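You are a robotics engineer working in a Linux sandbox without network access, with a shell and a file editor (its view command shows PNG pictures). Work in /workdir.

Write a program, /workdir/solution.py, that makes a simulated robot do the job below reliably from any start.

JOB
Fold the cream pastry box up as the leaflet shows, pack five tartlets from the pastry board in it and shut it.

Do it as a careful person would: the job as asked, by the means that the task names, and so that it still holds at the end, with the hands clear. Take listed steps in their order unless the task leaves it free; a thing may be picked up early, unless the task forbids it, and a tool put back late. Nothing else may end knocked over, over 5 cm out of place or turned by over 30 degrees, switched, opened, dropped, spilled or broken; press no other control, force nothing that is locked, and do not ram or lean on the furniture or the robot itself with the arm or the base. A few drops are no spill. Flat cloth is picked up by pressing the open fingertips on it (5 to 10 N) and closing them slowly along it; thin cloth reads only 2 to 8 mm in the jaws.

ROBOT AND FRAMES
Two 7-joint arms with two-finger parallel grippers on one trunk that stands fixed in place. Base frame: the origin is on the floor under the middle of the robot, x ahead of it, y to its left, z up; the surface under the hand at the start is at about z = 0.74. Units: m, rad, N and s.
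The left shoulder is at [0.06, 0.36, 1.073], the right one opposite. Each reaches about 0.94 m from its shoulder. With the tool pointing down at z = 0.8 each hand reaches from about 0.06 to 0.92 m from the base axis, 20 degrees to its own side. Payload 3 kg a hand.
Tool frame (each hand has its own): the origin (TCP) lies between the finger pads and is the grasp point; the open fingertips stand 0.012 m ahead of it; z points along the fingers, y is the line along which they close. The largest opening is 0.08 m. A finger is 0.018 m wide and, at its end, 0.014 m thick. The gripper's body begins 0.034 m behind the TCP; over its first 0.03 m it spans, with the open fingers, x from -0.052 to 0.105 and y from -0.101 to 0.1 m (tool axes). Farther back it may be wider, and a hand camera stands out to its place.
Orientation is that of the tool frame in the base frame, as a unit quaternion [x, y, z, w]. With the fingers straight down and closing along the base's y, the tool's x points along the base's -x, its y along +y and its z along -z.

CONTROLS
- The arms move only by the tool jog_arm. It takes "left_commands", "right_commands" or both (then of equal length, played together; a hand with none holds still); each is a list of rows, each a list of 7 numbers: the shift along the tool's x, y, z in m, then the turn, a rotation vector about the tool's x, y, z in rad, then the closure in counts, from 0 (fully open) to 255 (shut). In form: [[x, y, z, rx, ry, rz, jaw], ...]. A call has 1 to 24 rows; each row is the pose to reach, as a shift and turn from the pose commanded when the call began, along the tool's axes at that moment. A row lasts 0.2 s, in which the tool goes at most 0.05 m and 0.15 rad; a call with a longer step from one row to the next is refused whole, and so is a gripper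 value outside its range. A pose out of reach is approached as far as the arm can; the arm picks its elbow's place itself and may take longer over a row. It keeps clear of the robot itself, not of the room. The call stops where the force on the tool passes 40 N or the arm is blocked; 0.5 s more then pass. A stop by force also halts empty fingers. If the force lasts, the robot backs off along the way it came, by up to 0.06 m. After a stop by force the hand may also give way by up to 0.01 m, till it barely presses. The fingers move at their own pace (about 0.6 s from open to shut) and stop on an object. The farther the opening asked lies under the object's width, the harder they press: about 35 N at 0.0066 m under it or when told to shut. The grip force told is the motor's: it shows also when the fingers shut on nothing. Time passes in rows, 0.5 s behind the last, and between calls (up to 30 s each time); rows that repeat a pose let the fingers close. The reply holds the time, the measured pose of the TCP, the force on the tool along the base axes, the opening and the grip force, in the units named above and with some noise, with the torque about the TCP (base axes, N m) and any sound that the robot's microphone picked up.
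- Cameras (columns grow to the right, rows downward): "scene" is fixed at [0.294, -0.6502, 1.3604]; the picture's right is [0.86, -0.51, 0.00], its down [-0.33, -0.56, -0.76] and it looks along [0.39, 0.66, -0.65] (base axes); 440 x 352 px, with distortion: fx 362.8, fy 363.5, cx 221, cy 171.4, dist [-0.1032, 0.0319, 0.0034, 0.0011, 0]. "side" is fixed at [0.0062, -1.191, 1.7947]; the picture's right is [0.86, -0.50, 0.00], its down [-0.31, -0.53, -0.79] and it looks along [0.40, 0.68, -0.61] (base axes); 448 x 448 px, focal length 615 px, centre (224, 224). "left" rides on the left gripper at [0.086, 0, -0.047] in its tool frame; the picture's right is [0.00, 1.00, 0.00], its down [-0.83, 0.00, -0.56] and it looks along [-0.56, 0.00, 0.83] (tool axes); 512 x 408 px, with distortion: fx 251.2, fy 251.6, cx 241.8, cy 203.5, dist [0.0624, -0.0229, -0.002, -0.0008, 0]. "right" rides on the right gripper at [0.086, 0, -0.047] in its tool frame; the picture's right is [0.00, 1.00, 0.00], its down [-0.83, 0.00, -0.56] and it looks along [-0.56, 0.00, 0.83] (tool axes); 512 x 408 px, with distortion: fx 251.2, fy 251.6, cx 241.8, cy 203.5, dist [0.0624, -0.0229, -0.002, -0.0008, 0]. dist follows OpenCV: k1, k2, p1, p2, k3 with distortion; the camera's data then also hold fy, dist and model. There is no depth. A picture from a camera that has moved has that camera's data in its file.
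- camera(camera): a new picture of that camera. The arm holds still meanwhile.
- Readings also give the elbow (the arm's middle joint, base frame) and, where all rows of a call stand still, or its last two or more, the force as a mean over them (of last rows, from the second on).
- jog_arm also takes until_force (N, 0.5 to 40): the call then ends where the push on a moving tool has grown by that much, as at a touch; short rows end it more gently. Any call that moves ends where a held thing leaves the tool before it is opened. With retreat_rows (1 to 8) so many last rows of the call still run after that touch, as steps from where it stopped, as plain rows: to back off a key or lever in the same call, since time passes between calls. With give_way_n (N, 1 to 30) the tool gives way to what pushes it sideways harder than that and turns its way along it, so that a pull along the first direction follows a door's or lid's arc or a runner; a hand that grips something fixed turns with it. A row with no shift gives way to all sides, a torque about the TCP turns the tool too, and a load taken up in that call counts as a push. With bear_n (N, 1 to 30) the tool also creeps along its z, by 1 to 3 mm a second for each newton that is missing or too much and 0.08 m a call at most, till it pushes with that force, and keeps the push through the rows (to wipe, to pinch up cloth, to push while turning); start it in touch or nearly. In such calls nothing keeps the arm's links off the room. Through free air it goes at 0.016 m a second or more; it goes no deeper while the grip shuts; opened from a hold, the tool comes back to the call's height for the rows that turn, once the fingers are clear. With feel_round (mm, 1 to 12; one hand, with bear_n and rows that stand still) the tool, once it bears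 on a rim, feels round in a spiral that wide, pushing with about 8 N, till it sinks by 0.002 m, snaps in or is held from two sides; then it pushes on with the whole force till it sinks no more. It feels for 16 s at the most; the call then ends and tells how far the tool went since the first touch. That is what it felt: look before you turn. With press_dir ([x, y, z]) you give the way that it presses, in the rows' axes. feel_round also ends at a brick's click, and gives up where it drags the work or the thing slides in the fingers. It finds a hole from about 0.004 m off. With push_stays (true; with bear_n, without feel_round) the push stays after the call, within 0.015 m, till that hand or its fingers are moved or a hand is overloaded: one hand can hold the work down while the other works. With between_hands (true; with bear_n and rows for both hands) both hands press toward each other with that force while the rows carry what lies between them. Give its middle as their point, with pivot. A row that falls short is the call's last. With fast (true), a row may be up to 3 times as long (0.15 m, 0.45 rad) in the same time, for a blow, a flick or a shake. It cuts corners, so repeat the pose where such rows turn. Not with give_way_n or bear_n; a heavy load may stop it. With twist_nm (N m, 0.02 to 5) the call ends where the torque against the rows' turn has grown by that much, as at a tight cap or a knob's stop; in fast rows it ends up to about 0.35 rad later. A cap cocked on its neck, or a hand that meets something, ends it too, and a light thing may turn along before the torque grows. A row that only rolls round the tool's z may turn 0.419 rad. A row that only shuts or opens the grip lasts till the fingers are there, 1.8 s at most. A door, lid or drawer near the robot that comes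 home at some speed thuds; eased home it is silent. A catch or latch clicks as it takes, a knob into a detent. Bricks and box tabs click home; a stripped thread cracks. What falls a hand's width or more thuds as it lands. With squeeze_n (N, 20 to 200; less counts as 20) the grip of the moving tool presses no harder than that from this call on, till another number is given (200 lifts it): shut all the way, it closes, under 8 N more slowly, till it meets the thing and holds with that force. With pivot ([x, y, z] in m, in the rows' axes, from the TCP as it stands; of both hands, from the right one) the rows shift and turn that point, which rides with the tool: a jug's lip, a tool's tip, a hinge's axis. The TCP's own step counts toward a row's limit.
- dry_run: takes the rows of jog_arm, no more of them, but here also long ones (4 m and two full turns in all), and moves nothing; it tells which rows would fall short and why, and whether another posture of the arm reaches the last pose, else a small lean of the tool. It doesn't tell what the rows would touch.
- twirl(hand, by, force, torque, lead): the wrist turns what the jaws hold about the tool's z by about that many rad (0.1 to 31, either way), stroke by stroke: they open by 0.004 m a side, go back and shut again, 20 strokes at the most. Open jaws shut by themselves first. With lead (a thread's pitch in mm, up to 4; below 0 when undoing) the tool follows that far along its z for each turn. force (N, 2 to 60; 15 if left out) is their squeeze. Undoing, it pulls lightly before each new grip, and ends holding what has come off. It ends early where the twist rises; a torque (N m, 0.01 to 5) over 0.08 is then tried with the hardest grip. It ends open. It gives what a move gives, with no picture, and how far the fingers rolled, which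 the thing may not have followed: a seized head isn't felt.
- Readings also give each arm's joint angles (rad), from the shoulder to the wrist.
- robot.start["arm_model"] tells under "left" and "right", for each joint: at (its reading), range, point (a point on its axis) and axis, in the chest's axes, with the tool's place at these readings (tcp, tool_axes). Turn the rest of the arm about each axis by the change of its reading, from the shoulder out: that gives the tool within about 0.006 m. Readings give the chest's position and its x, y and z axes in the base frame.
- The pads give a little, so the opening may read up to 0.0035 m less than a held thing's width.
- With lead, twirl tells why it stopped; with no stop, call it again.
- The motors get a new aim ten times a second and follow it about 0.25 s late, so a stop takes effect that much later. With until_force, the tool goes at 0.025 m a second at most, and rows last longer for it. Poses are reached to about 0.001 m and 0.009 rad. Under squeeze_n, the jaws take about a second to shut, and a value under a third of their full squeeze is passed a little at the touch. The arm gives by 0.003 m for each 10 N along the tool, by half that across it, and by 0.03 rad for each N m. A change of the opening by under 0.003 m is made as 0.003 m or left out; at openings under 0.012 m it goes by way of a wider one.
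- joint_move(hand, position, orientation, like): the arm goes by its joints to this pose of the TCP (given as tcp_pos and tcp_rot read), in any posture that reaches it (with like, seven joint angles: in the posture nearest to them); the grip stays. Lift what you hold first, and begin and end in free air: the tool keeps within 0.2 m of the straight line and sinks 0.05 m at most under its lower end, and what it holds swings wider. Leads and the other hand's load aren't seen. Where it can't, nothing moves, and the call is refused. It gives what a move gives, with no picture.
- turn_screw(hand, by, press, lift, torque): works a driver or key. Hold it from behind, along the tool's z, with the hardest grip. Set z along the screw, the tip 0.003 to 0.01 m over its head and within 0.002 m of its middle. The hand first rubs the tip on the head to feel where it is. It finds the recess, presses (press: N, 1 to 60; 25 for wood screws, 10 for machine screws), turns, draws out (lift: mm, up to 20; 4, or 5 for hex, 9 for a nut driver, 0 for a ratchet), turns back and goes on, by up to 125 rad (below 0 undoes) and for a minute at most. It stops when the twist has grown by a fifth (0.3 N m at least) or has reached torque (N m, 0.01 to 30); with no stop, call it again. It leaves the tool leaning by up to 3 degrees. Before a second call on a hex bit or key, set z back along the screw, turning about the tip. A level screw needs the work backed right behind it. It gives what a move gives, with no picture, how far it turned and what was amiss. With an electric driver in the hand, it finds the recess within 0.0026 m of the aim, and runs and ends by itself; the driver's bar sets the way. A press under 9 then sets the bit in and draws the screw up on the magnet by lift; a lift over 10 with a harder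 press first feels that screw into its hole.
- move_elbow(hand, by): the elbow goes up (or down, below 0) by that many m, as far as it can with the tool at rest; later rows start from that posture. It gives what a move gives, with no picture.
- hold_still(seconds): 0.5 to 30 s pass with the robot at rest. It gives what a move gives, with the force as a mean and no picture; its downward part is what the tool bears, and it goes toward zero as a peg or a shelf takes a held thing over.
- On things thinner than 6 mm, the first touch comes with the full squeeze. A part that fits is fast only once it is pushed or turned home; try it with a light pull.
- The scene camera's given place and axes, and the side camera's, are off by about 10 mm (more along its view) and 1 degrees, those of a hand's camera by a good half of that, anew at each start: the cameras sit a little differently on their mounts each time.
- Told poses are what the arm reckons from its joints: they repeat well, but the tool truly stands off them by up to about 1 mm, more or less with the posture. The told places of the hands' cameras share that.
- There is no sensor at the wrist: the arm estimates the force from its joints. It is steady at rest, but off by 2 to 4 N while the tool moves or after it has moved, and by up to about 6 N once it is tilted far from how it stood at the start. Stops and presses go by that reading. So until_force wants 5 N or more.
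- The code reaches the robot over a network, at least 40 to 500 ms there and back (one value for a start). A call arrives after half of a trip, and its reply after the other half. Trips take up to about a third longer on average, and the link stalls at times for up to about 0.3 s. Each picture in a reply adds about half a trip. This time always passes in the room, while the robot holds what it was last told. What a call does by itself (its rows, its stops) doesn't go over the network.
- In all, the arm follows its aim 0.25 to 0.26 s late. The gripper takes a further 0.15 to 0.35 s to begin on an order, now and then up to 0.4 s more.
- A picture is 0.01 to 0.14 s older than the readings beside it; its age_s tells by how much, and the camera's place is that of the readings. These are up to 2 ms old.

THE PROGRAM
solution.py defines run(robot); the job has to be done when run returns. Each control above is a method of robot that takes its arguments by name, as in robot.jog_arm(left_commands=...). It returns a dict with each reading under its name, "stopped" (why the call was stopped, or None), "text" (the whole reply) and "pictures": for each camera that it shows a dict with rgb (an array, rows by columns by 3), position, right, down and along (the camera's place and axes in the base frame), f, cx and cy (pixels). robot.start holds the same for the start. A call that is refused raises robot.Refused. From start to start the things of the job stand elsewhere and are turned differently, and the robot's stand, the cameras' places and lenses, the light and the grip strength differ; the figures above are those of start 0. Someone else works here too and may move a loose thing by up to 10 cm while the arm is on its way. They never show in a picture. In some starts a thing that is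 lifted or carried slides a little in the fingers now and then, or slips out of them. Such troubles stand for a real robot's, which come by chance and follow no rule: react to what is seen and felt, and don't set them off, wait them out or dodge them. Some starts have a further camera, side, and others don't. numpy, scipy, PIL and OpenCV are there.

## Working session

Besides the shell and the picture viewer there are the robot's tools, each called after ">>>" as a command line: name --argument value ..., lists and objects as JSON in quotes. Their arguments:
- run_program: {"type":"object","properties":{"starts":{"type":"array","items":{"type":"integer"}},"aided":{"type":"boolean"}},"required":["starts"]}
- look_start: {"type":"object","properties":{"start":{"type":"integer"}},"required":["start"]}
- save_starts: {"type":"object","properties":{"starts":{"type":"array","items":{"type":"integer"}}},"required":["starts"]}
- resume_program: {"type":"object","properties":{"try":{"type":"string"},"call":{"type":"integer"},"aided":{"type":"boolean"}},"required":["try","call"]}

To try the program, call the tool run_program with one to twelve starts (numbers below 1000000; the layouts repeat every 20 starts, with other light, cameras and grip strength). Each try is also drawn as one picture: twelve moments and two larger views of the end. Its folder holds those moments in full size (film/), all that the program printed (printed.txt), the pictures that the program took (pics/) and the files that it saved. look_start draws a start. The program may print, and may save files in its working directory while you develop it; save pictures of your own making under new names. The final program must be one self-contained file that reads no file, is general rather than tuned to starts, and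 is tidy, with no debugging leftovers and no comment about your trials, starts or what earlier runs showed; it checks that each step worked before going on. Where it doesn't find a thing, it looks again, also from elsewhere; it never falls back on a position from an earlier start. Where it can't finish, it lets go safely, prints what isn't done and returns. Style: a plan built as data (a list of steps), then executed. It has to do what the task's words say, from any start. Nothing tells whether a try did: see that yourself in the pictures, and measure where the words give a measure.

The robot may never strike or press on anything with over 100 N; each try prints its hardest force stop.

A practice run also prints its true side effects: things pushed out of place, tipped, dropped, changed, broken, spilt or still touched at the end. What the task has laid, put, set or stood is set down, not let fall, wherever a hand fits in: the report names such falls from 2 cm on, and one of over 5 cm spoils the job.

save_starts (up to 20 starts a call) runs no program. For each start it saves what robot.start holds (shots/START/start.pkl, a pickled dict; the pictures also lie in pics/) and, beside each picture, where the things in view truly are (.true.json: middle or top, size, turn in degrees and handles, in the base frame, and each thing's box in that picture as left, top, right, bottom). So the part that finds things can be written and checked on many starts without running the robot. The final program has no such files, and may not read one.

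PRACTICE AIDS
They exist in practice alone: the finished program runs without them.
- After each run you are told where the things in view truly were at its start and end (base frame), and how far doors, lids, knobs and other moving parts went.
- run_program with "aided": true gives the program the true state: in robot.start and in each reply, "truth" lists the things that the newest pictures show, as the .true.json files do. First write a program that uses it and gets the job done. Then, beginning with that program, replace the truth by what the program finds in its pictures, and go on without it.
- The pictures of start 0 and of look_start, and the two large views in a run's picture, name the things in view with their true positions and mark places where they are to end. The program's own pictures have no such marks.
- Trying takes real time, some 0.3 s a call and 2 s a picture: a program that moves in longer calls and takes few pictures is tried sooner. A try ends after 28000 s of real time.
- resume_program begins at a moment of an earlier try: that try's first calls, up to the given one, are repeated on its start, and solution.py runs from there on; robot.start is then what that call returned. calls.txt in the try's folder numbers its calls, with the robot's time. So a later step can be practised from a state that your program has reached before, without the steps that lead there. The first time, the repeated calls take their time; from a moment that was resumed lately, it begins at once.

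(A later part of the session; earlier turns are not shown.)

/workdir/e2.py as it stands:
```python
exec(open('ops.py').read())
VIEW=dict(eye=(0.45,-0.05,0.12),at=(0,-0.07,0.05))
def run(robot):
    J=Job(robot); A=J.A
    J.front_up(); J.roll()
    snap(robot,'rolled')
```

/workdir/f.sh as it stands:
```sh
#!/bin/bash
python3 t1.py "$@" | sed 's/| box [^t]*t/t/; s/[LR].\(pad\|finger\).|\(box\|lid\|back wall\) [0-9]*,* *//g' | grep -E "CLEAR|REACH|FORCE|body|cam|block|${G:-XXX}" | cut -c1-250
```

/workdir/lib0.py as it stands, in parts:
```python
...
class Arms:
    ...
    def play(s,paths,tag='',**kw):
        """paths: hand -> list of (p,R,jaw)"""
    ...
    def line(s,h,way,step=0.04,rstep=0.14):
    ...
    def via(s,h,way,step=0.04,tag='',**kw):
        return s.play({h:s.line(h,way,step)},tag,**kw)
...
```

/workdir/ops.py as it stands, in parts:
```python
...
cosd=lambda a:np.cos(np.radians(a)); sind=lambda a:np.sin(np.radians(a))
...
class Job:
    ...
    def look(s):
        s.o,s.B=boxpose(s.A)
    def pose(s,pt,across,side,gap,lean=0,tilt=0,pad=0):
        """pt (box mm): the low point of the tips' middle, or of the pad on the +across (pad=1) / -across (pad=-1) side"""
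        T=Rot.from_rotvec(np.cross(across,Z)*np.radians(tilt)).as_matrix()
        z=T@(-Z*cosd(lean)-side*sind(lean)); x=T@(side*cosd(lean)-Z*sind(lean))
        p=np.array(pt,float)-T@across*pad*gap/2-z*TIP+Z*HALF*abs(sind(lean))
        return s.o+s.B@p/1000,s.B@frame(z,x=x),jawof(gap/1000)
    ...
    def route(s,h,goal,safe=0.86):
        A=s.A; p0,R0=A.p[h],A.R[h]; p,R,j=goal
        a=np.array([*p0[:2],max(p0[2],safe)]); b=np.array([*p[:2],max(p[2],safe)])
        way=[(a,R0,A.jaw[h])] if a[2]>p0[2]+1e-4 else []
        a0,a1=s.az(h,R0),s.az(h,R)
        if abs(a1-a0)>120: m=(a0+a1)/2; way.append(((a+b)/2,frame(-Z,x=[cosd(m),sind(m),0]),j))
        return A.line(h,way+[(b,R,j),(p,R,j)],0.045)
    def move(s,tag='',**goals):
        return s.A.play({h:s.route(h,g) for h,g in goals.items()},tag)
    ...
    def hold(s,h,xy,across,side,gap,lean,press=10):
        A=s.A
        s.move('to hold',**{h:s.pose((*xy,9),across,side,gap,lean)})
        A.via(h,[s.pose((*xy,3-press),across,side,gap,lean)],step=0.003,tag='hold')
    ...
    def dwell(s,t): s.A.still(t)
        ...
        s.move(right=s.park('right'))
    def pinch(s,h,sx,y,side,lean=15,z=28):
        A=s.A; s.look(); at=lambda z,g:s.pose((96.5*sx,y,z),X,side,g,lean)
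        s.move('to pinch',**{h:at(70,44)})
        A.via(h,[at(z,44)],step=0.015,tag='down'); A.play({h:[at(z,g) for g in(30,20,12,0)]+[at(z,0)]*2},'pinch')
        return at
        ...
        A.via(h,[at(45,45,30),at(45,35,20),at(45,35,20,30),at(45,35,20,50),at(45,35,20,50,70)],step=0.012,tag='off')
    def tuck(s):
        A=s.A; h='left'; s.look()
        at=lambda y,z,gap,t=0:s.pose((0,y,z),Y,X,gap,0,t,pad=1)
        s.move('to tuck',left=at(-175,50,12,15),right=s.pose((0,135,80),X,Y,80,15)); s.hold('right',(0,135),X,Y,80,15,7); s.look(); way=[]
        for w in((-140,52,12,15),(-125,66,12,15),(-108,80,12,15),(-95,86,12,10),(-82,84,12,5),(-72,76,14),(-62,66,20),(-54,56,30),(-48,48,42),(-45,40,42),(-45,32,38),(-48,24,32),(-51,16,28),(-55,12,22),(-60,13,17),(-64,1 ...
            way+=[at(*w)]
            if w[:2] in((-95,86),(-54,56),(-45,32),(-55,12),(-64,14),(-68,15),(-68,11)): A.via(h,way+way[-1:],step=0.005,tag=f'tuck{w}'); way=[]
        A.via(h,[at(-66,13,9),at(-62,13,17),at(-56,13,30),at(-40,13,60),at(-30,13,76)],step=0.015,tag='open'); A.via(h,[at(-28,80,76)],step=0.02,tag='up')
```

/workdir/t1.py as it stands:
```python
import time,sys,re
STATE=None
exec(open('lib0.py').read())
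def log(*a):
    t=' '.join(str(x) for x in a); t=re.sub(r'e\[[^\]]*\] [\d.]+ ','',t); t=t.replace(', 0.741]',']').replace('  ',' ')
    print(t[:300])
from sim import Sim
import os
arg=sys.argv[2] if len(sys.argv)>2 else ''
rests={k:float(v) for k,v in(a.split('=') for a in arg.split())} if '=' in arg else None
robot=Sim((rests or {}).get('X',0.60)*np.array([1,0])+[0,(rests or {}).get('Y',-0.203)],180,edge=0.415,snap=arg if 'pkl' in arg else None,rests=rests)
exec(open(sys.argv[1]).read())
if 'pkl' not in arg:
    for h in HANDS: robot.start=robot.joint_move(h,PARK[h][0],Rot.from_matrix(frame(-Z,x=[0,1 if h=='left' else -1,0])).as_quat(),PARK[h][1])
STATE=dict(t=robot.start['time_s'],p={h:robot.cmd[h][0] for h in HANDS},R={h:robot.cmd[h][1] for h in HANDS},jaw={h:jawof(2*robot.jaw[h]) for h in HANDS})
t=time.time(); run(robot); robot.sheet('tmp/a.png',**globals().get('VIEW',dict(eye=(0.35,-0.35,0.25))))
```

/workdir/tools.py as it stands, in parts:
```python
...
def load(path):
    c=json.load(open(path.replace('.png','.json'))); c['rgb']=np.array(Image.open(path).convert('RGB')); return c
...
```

```bash
cd /workdir
cat tmp/lay.py | head -40; python3 - <<'E'
import json,glob,numpy as np
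for n in range(20):
    T=json.load(open(f'shots/{n}/pics/000_scene.true.json'))
    T=T if isinstance(T,list) else T.get('things',T)
    b=[t for t in T if t['name']=='cream pastry box'][0]; ts=np.array([t['centre'] for t in T if t['name']=='tartlet'])
    print(n,b['centre'],b['yaw']%360,len(ts),ts[:,:2].min(0),ts[:,:2].max(0),{t['name'] for t in T if 'cream' not in t['name']})
E
```

```text
import json,glob,numpy as np
for s in range(20):
    th={}
    tarts=set()
    for f in glob.glob(f'shots/{s}/pics/*.true.json'):
        for t in json.load(open(f))['things']:
            if t['name']=='tartlet': tarts.add((tuple(t['centre']),tuple(t['size'])))
            else: th[t['name']]=t
    b=th['cream pastry box']
    print(s,b['centre'],b['size'],b['yaw'],th['cream pastry box inside']['size'],len(tarts),np.round(np.mean([t[0] for t in tarts],0),3), list(tarts)[0][1], len(th))
    if s in (0,8,14):
        y=np.radians(b['yaw']);R=np.array([[np.cos(y),-np.sin(y),0],[np.sin(y),np.cos(y),0],[0,0,1]])
        for n,t in sorted(th.items()):
            if 'pivot' in t:
                f=lambda p:np.round((np.array(p)-b['centre'])@R*1000).astype(int)
                print('   ',n,'c',f(t['centre']),'piv',f(t['pivot']),'ax',np.round(np.array(t['axis'])@R,1),'h',[f(h) for h in t.get('handles',[])],t['now'],t['shut_open'])
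            else: print('   ',n,t)
0 [0.665, -0.058, 0.741] 169.0 5 [0.557 0.164] [0.717 0.28 ] {'tartlet'}
1 [0.592, -0.176, 0.741] 169.0 5 [0.549 0.171] [0.704 0.294] {'tartlet', 'pastry board'}
2 [0.658, -0.16, 0.741] 180.0 5 [0.62  0.203] [0.743 0.357] {'tartlet', 'pastry board'}
3 [0.682, -0.168, 0.741] 178.0 5 [0.56  0.055] [0.727 0.145] {'tartlet', 'pastry board'}
4 [0.68, -0.269, 0.741] 143.0 5 [0.587 0.039] [0.735 0.18 ] {'tartlet', 'pastry board'}
5 [0.699, -0.012, 0.741] 190.0 5 [0.644 0.234] [0.805 0.348] {'tartlet'}
6 [0.706, -0.226, 0.741] 119.0 5 [0.663 0.114] [0.812 0.246] {'tartlet'}
7 [0.692, -0.195, 0.741] 140.0 5 [0.49  0.059] [0.639 0.196] {'tartlet', 'pastry board'}
8 [0.635, -0.189, 0.741] 235.0 5 [0.569 0.222] [0.728 0.339] {'tartlet', 'pastry board'}
9 [0.681, -0.176, 0.741] 182.0 5 [0.662 0.133] [0.813 0.26 ] {'tartlet', 'pastry board'}
10 [0.695, -0.199, 0.741] 164.0 5 [0.69  0.129] [0.78  0.296] {'tartlet', 'pastry board'}
11 [0.693, -0.293, 0.741] 197.0 5 [0.694 0.109] [0.777 0.276] {'tartlet'}
12 [0.698, -0.251, 0.741] 187.0 5 [0.743 0.008] [0.826 0.176] {'tartlet'}
13 [0.631, -0.102, 0.741] 162.0 5 [0.589 0.168] [0.749 0.283] {'tartlet'}
14 [0.679, -0.044, 0.741] 176.0 5 [0.541 0.275] [0.68  0.424] {'tartlet'}
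15 [0.684, -0.161, 0.741] 209.0 5 [0.675 0.197] [0.819 0.343] {'tartlet'}
16 [0.557, -0.168, 0.741] 165.0 5 [0.563 0.127] [0.731 0.216] {'tartlet', 'pastry board'}
17 [0.642, -0.057, 0.741] 144.0 5 [0.588 0.205] [0.745 0.324] {'tartlet'}
18 [0.638, -0.123, 0.741] 198.0 5 [0.638 0.142] [0.753 0.302] {'tartlet', 'pastry board'}
19 [0.678, -0.194, 0.741] 171.0 5 [0.69 0.11] [0.815 0.263] {'tartlet'}
```

View /workdir/tmp/scenes.png

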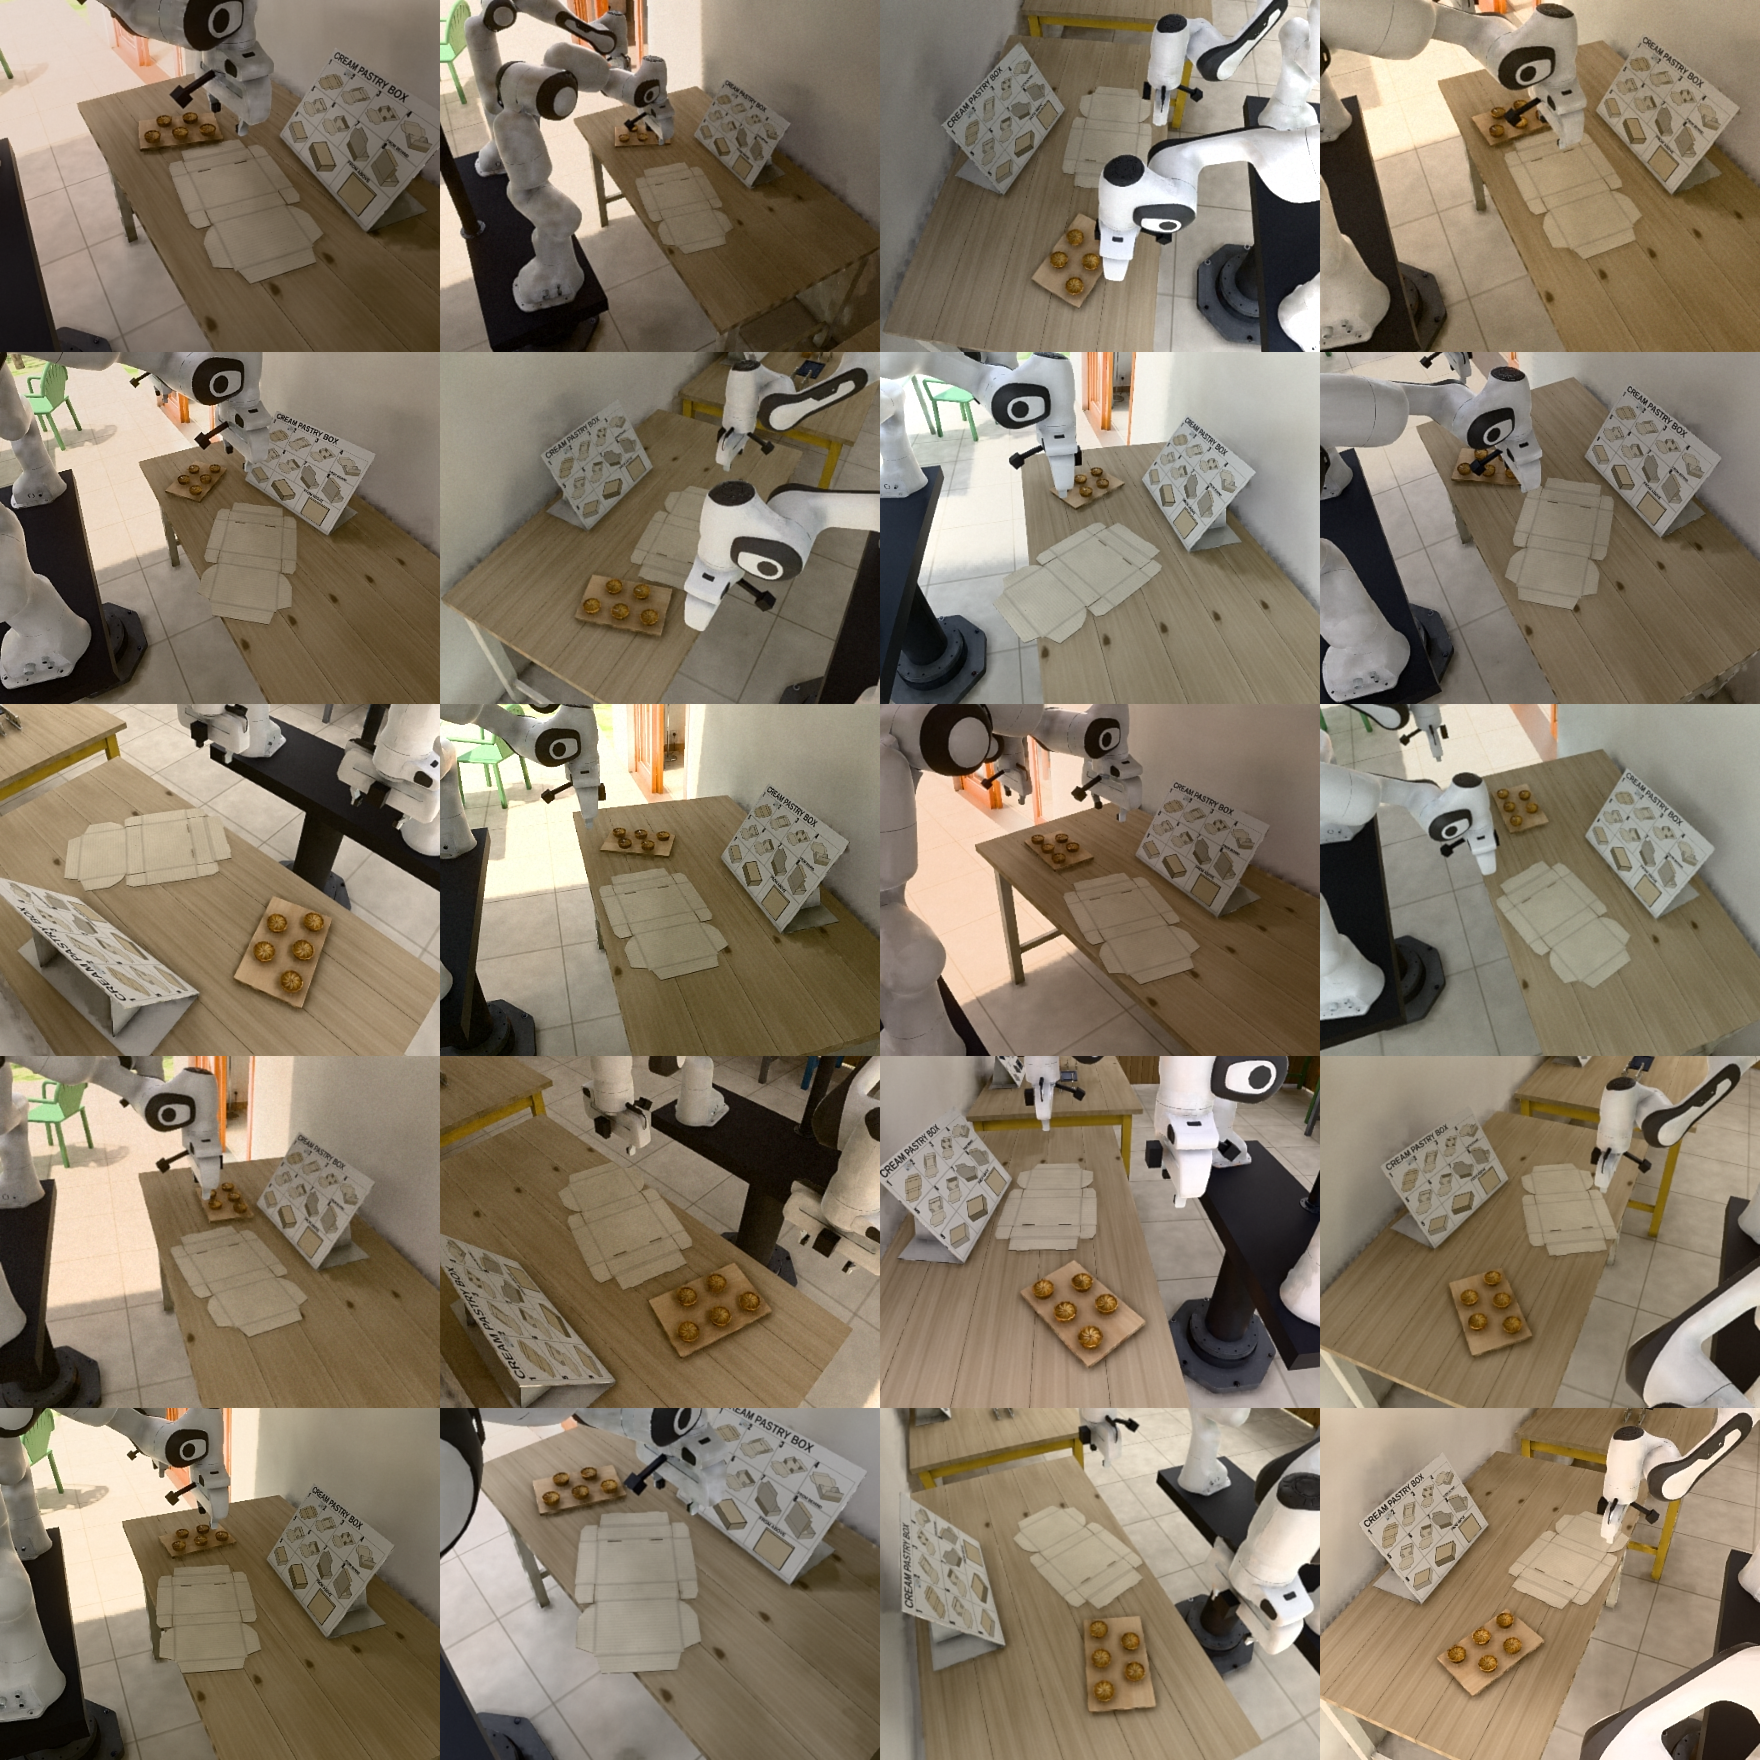

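```bash
cd /workdir && python3 - <<'E'
s=open('ops.py').read()
a=s.index('    def pinch'); b=s.index('    def tuck')
s=s[:a]+'''    def pinch(s,h,sx,y,side,lean=15,r=27,ang=78):
        """take a side wall; at(ang, up, gap) is the hold with the wall at that angle and its foot lifted by up"""
        A=s.A; s.look(); at=lambda ang,up=0,g=0,r=r:s.pose((sx*(96.5+r*cosd(ang)-up*up/386),y,1.5+r*sind(ang)+up),X*sx,side,g,lean,ang-90)
        s.move('to pinch',**{h:at(ang,0,44,70)})
        A.via(h,[at(ang,0,44)],step=0.015,tag='down'); A.play({h:[at(ang,0,g) for g in(30,20,12,0,0,0)]},'pinch')
        return at
    def front_up(s,shift=0.07):
        A=s.A; h='left'; grip=s.pinch('right',1,25,Y); up=50
        at=lambda y,z,l=22:s.pose((62,y-8.7*cosd(l),z-17*sind(l)),X,-Y,12,l)
        A.play({'right':[grip(78+12*k/6,up*k/6) for k in range(1,7)],h:s.route(h,at(-188,60))},'tip up')
        A.via(h,[at(-186,26),at(-170.5,26)],step=0.01,tag='under')
        A.play({'right':[grip(90-20*k/8,up*(1-k/8)) for k in range(1,9)],h:[at(-170.5+13*(k/8)**1.6,26+k/2) for k in range(1,9)]},'lower')
        r=lambda t:89-t/18
        for ts in((24,28,32,36),(42,48,56,64),(72,80,86)):
            A.via(h,[at(-74-(r(t)*cosd(t)+1.5*sind(t)),1.5+r(t)*sind(t)) for t in ts],step=0.012,tag='wall up')
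        s.dwell(3)
        A.via(h,[at(-125,72),at(-170,72),at(-175,110)],step=0.012,tag='release')
        s.o=s.o-s.B@Y*shift
        A.play({'right':A.line('right',[grip(78)],0.012),h:A.line(h,[at(-175,110)],0.012)},'shift')
        A.via('right',[grip(78,0,30)]*3+[grip(78,0,30,75)],step=0.02,tag='let go')
    def chain(s,f,w,i,r):
        """point r along the inner wall, and its direction"""
        p=np.array([-74,1.5])
        for L,a in((48,f),(7,f+w),(r,f+w+i)): p=p+L*np.array([-cosd(a),sind(a)])
        return p,f+w+i
    def roll(s):
        A=s.A; h='left'; s.look()
        def at(f,w,i,gap=0,r=26,off=0):
            p,a=s.chain(f,w,i,r); p=p+off*np.array([sind(a),cosd(a)])
            return s.pose((0,*p),Y,X,gap,0,a-90)
        s.move('to roll',left=at(72,0,0,80,66,-30),right=s.pose((0,150,80),X,Y,80,15)); s.hold('right',(0,150),X,Y,80,15,7); s.look()
        A.via(h,[at(72,0,0,80,10,-30),at(72,0,0,70,14,-12),at(72,0,0,50,22,-3),at(72,0,0,30),at(72,0,0,12)]+[at(72,0,0)]*3,step=0.012,tag='take')
        A.via(h,[at(72-37*k,60*k,35*k) for k in np.linspace(0,1,12)],step=0.008,tag='roll'); s.dwell(4)
        A.via(h,[at(42,48,22),at(45,36,16),at(45,36,16,30),at(45,36,16,50),at(45,36,16,50,70)],step=0.012,tag='off')
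'''+s[b:]
open('ops.py','w').write(s)
E
G=. ./f.sh e2.py "S=78 FE=72 BE=82 X=0.528" | sed 's/[LR]BE=[0-9]* //g' | cut -c1-220 | tail -19
```

```text
[3.3] down r: F[-0. 0. 0.] g44.0 t0 LFE=72 LS=78 RFE=72 RS=78 {}
[5.1] pinch r: F[-0.1 -0. -0.2] g2.8 t0 LFE=72 LS=78 RFE=72 RS=78 {R.pada|right side 35, R.padb|right side 35}
[6.8] tip up r: F[-0.1 0.1 -0.3] g2.8 l: F[0. 0. 0.] g12.0 t13 LFE=72 LLW=1 LS=78 RFE=72 RS=77 {R.pada|right side 35, R.padb|right side 35}
[8.5] under l: F[ 0.5 2.7 -0.3] g12.1 t13 LFE=72 LLW=1 LS=78 RFE=72 RS=77 {R.pada|right side 35, R.padb|right side 35, L.fingera|inner wall 3}
[10.5] lower r: F[ 0. -5.9 0.7] g2.9 l: F[ 0.  5.7 -0. ] g12.0 t0 FW=17 IW=7 LFE=72 LS=78 RFE=72 RS=70 WT=8 right REACH 7 q=[ 0.17 0.44 -0.  2.88 -0.37 -0.58 -1.1 ] {R.pada|right side 35, R.padb|right side 35, L.fingera|
[11.8] wall up l: F[-0.4 3.7 -0. ] g11.9 t0 FW=32 IW=7 LFE=72 LS=78 RFE=72 RS=70 WT=7 {R.pada|right side 34, R.padb|right side 35, L.fingera|inner wall 5}
[13.1] wall up l: F[-0.9 3.2 0.8] g12.2 t0 FW=57 IW=6 LFE=78 LS=75 RFE=76 RS=70 WT=7 {R.pada|right side 34, R.padb|right side 35, L.fingera|inner wall 3, L.fingerb|inner wall 3}
[14.2] wall up l: F[-0.7 3.2 2.6] g12.1 t0 FW=79 IW=5 LFE=86 LS=74 RFE=86 RS=70 WT=6 {R.pada|right side 34, R.padb|right side 35, L.fingerb|inner wall 3, L.padb|inner wall 4}
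[14.8] still L [-0.5, 3.1, 1.8] R [1.0, -3.6, -0.3] box [0.53, -0.207, 0.742] 179.0 t0 FW=79 IW=5 LFE=86 LS=74 RFE=86 RS=70 WT=6
[17.7] release l: F[ 0. -0. -0.] g12.0 t0 FW=39 LFE=73 LS=78 RFE=72 RS=70 {R.pada|right side 35, R.padb|right side 35, L.padb|inner wall 3, L.fingerb|inner wall 2, L.fingera|inner wall 1}
[19.5] shift r: F[-0. -0.2 -0.1] g2.8 l: F[-0. -0. 0.] g12.0 t0 FW=39 LFE=73 LS=78 RFE=73 RS=78 {R.pada|right side 35, R.padb|right side 35}
[21.2] let go r: F[ 0. -0. -0.] g30.0 t0 FW=39 LFE=73 LS=78 RFE=73 RS=78 {R.pada|right side 2, R.padb|right side 2}
[24.7] to roll l: F[ 0. -0. 0.] g80.0 r: F[ 0. -0. -0.] g80.0 t0 FW=39 LFE=73 LS=78 RFE=73 RS=78 {}
[26.2] to hold r: F[ 0. -0. 0.] g80.0 t0 FW=39 LFE=73 LS=78 RFE=73 RS=78 {}
[27.7] hold r: F[ 0.  0.1 17.1] g80.0 t0 FW=39 LFE=73 LS=78 RFE=73 RS=78 {}
[31.0] take l: F[-0. 0. 0.] g-3.2 t0 FW=39 LFE=73 LS=78 RFE=73 RS=78 {}
[33.9] roll l: F[-0. -0. 0.] g-3.2 t0 FW=39 LFE=73 LS=78 RFE=73 RS=78 {}
[34.5] still L [0.0, 0.0, 0.0] R [0.0, 0.0, 17.1] box [0.529, -0.134] 179.9 t0 FW=39 LFE=73 LS=78 RFE=73 RS=78
[37.2] off l: F[ 0. 0. -0.] g50.0 t0 FW=39 LFE=73 LS=78 RFE=73 RS=78 {}
```

```bash
cd /workdir; ls; wc -l *.py
```

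```text
cfg.py
clr.py
e.py
e2.py
f.sh
kin.py
lib0.py
mk.py
ops.py
pics
runs
shots
show.sh
sim.py
solution.py
start0
state.txt
t1.py
tk.py
tmp
tools.py
x.py
   20 cfg.py
    6 clr.py
   10 e.py
    6 e2.py
   72 kin.py
  107 lib0.py
   11 mk.py
  168 ops.py
  173 sim.py
  269 solution.py
   16 t1.py
   29 tk.py
   22 tools.py
   12 x.py
  921 total
```

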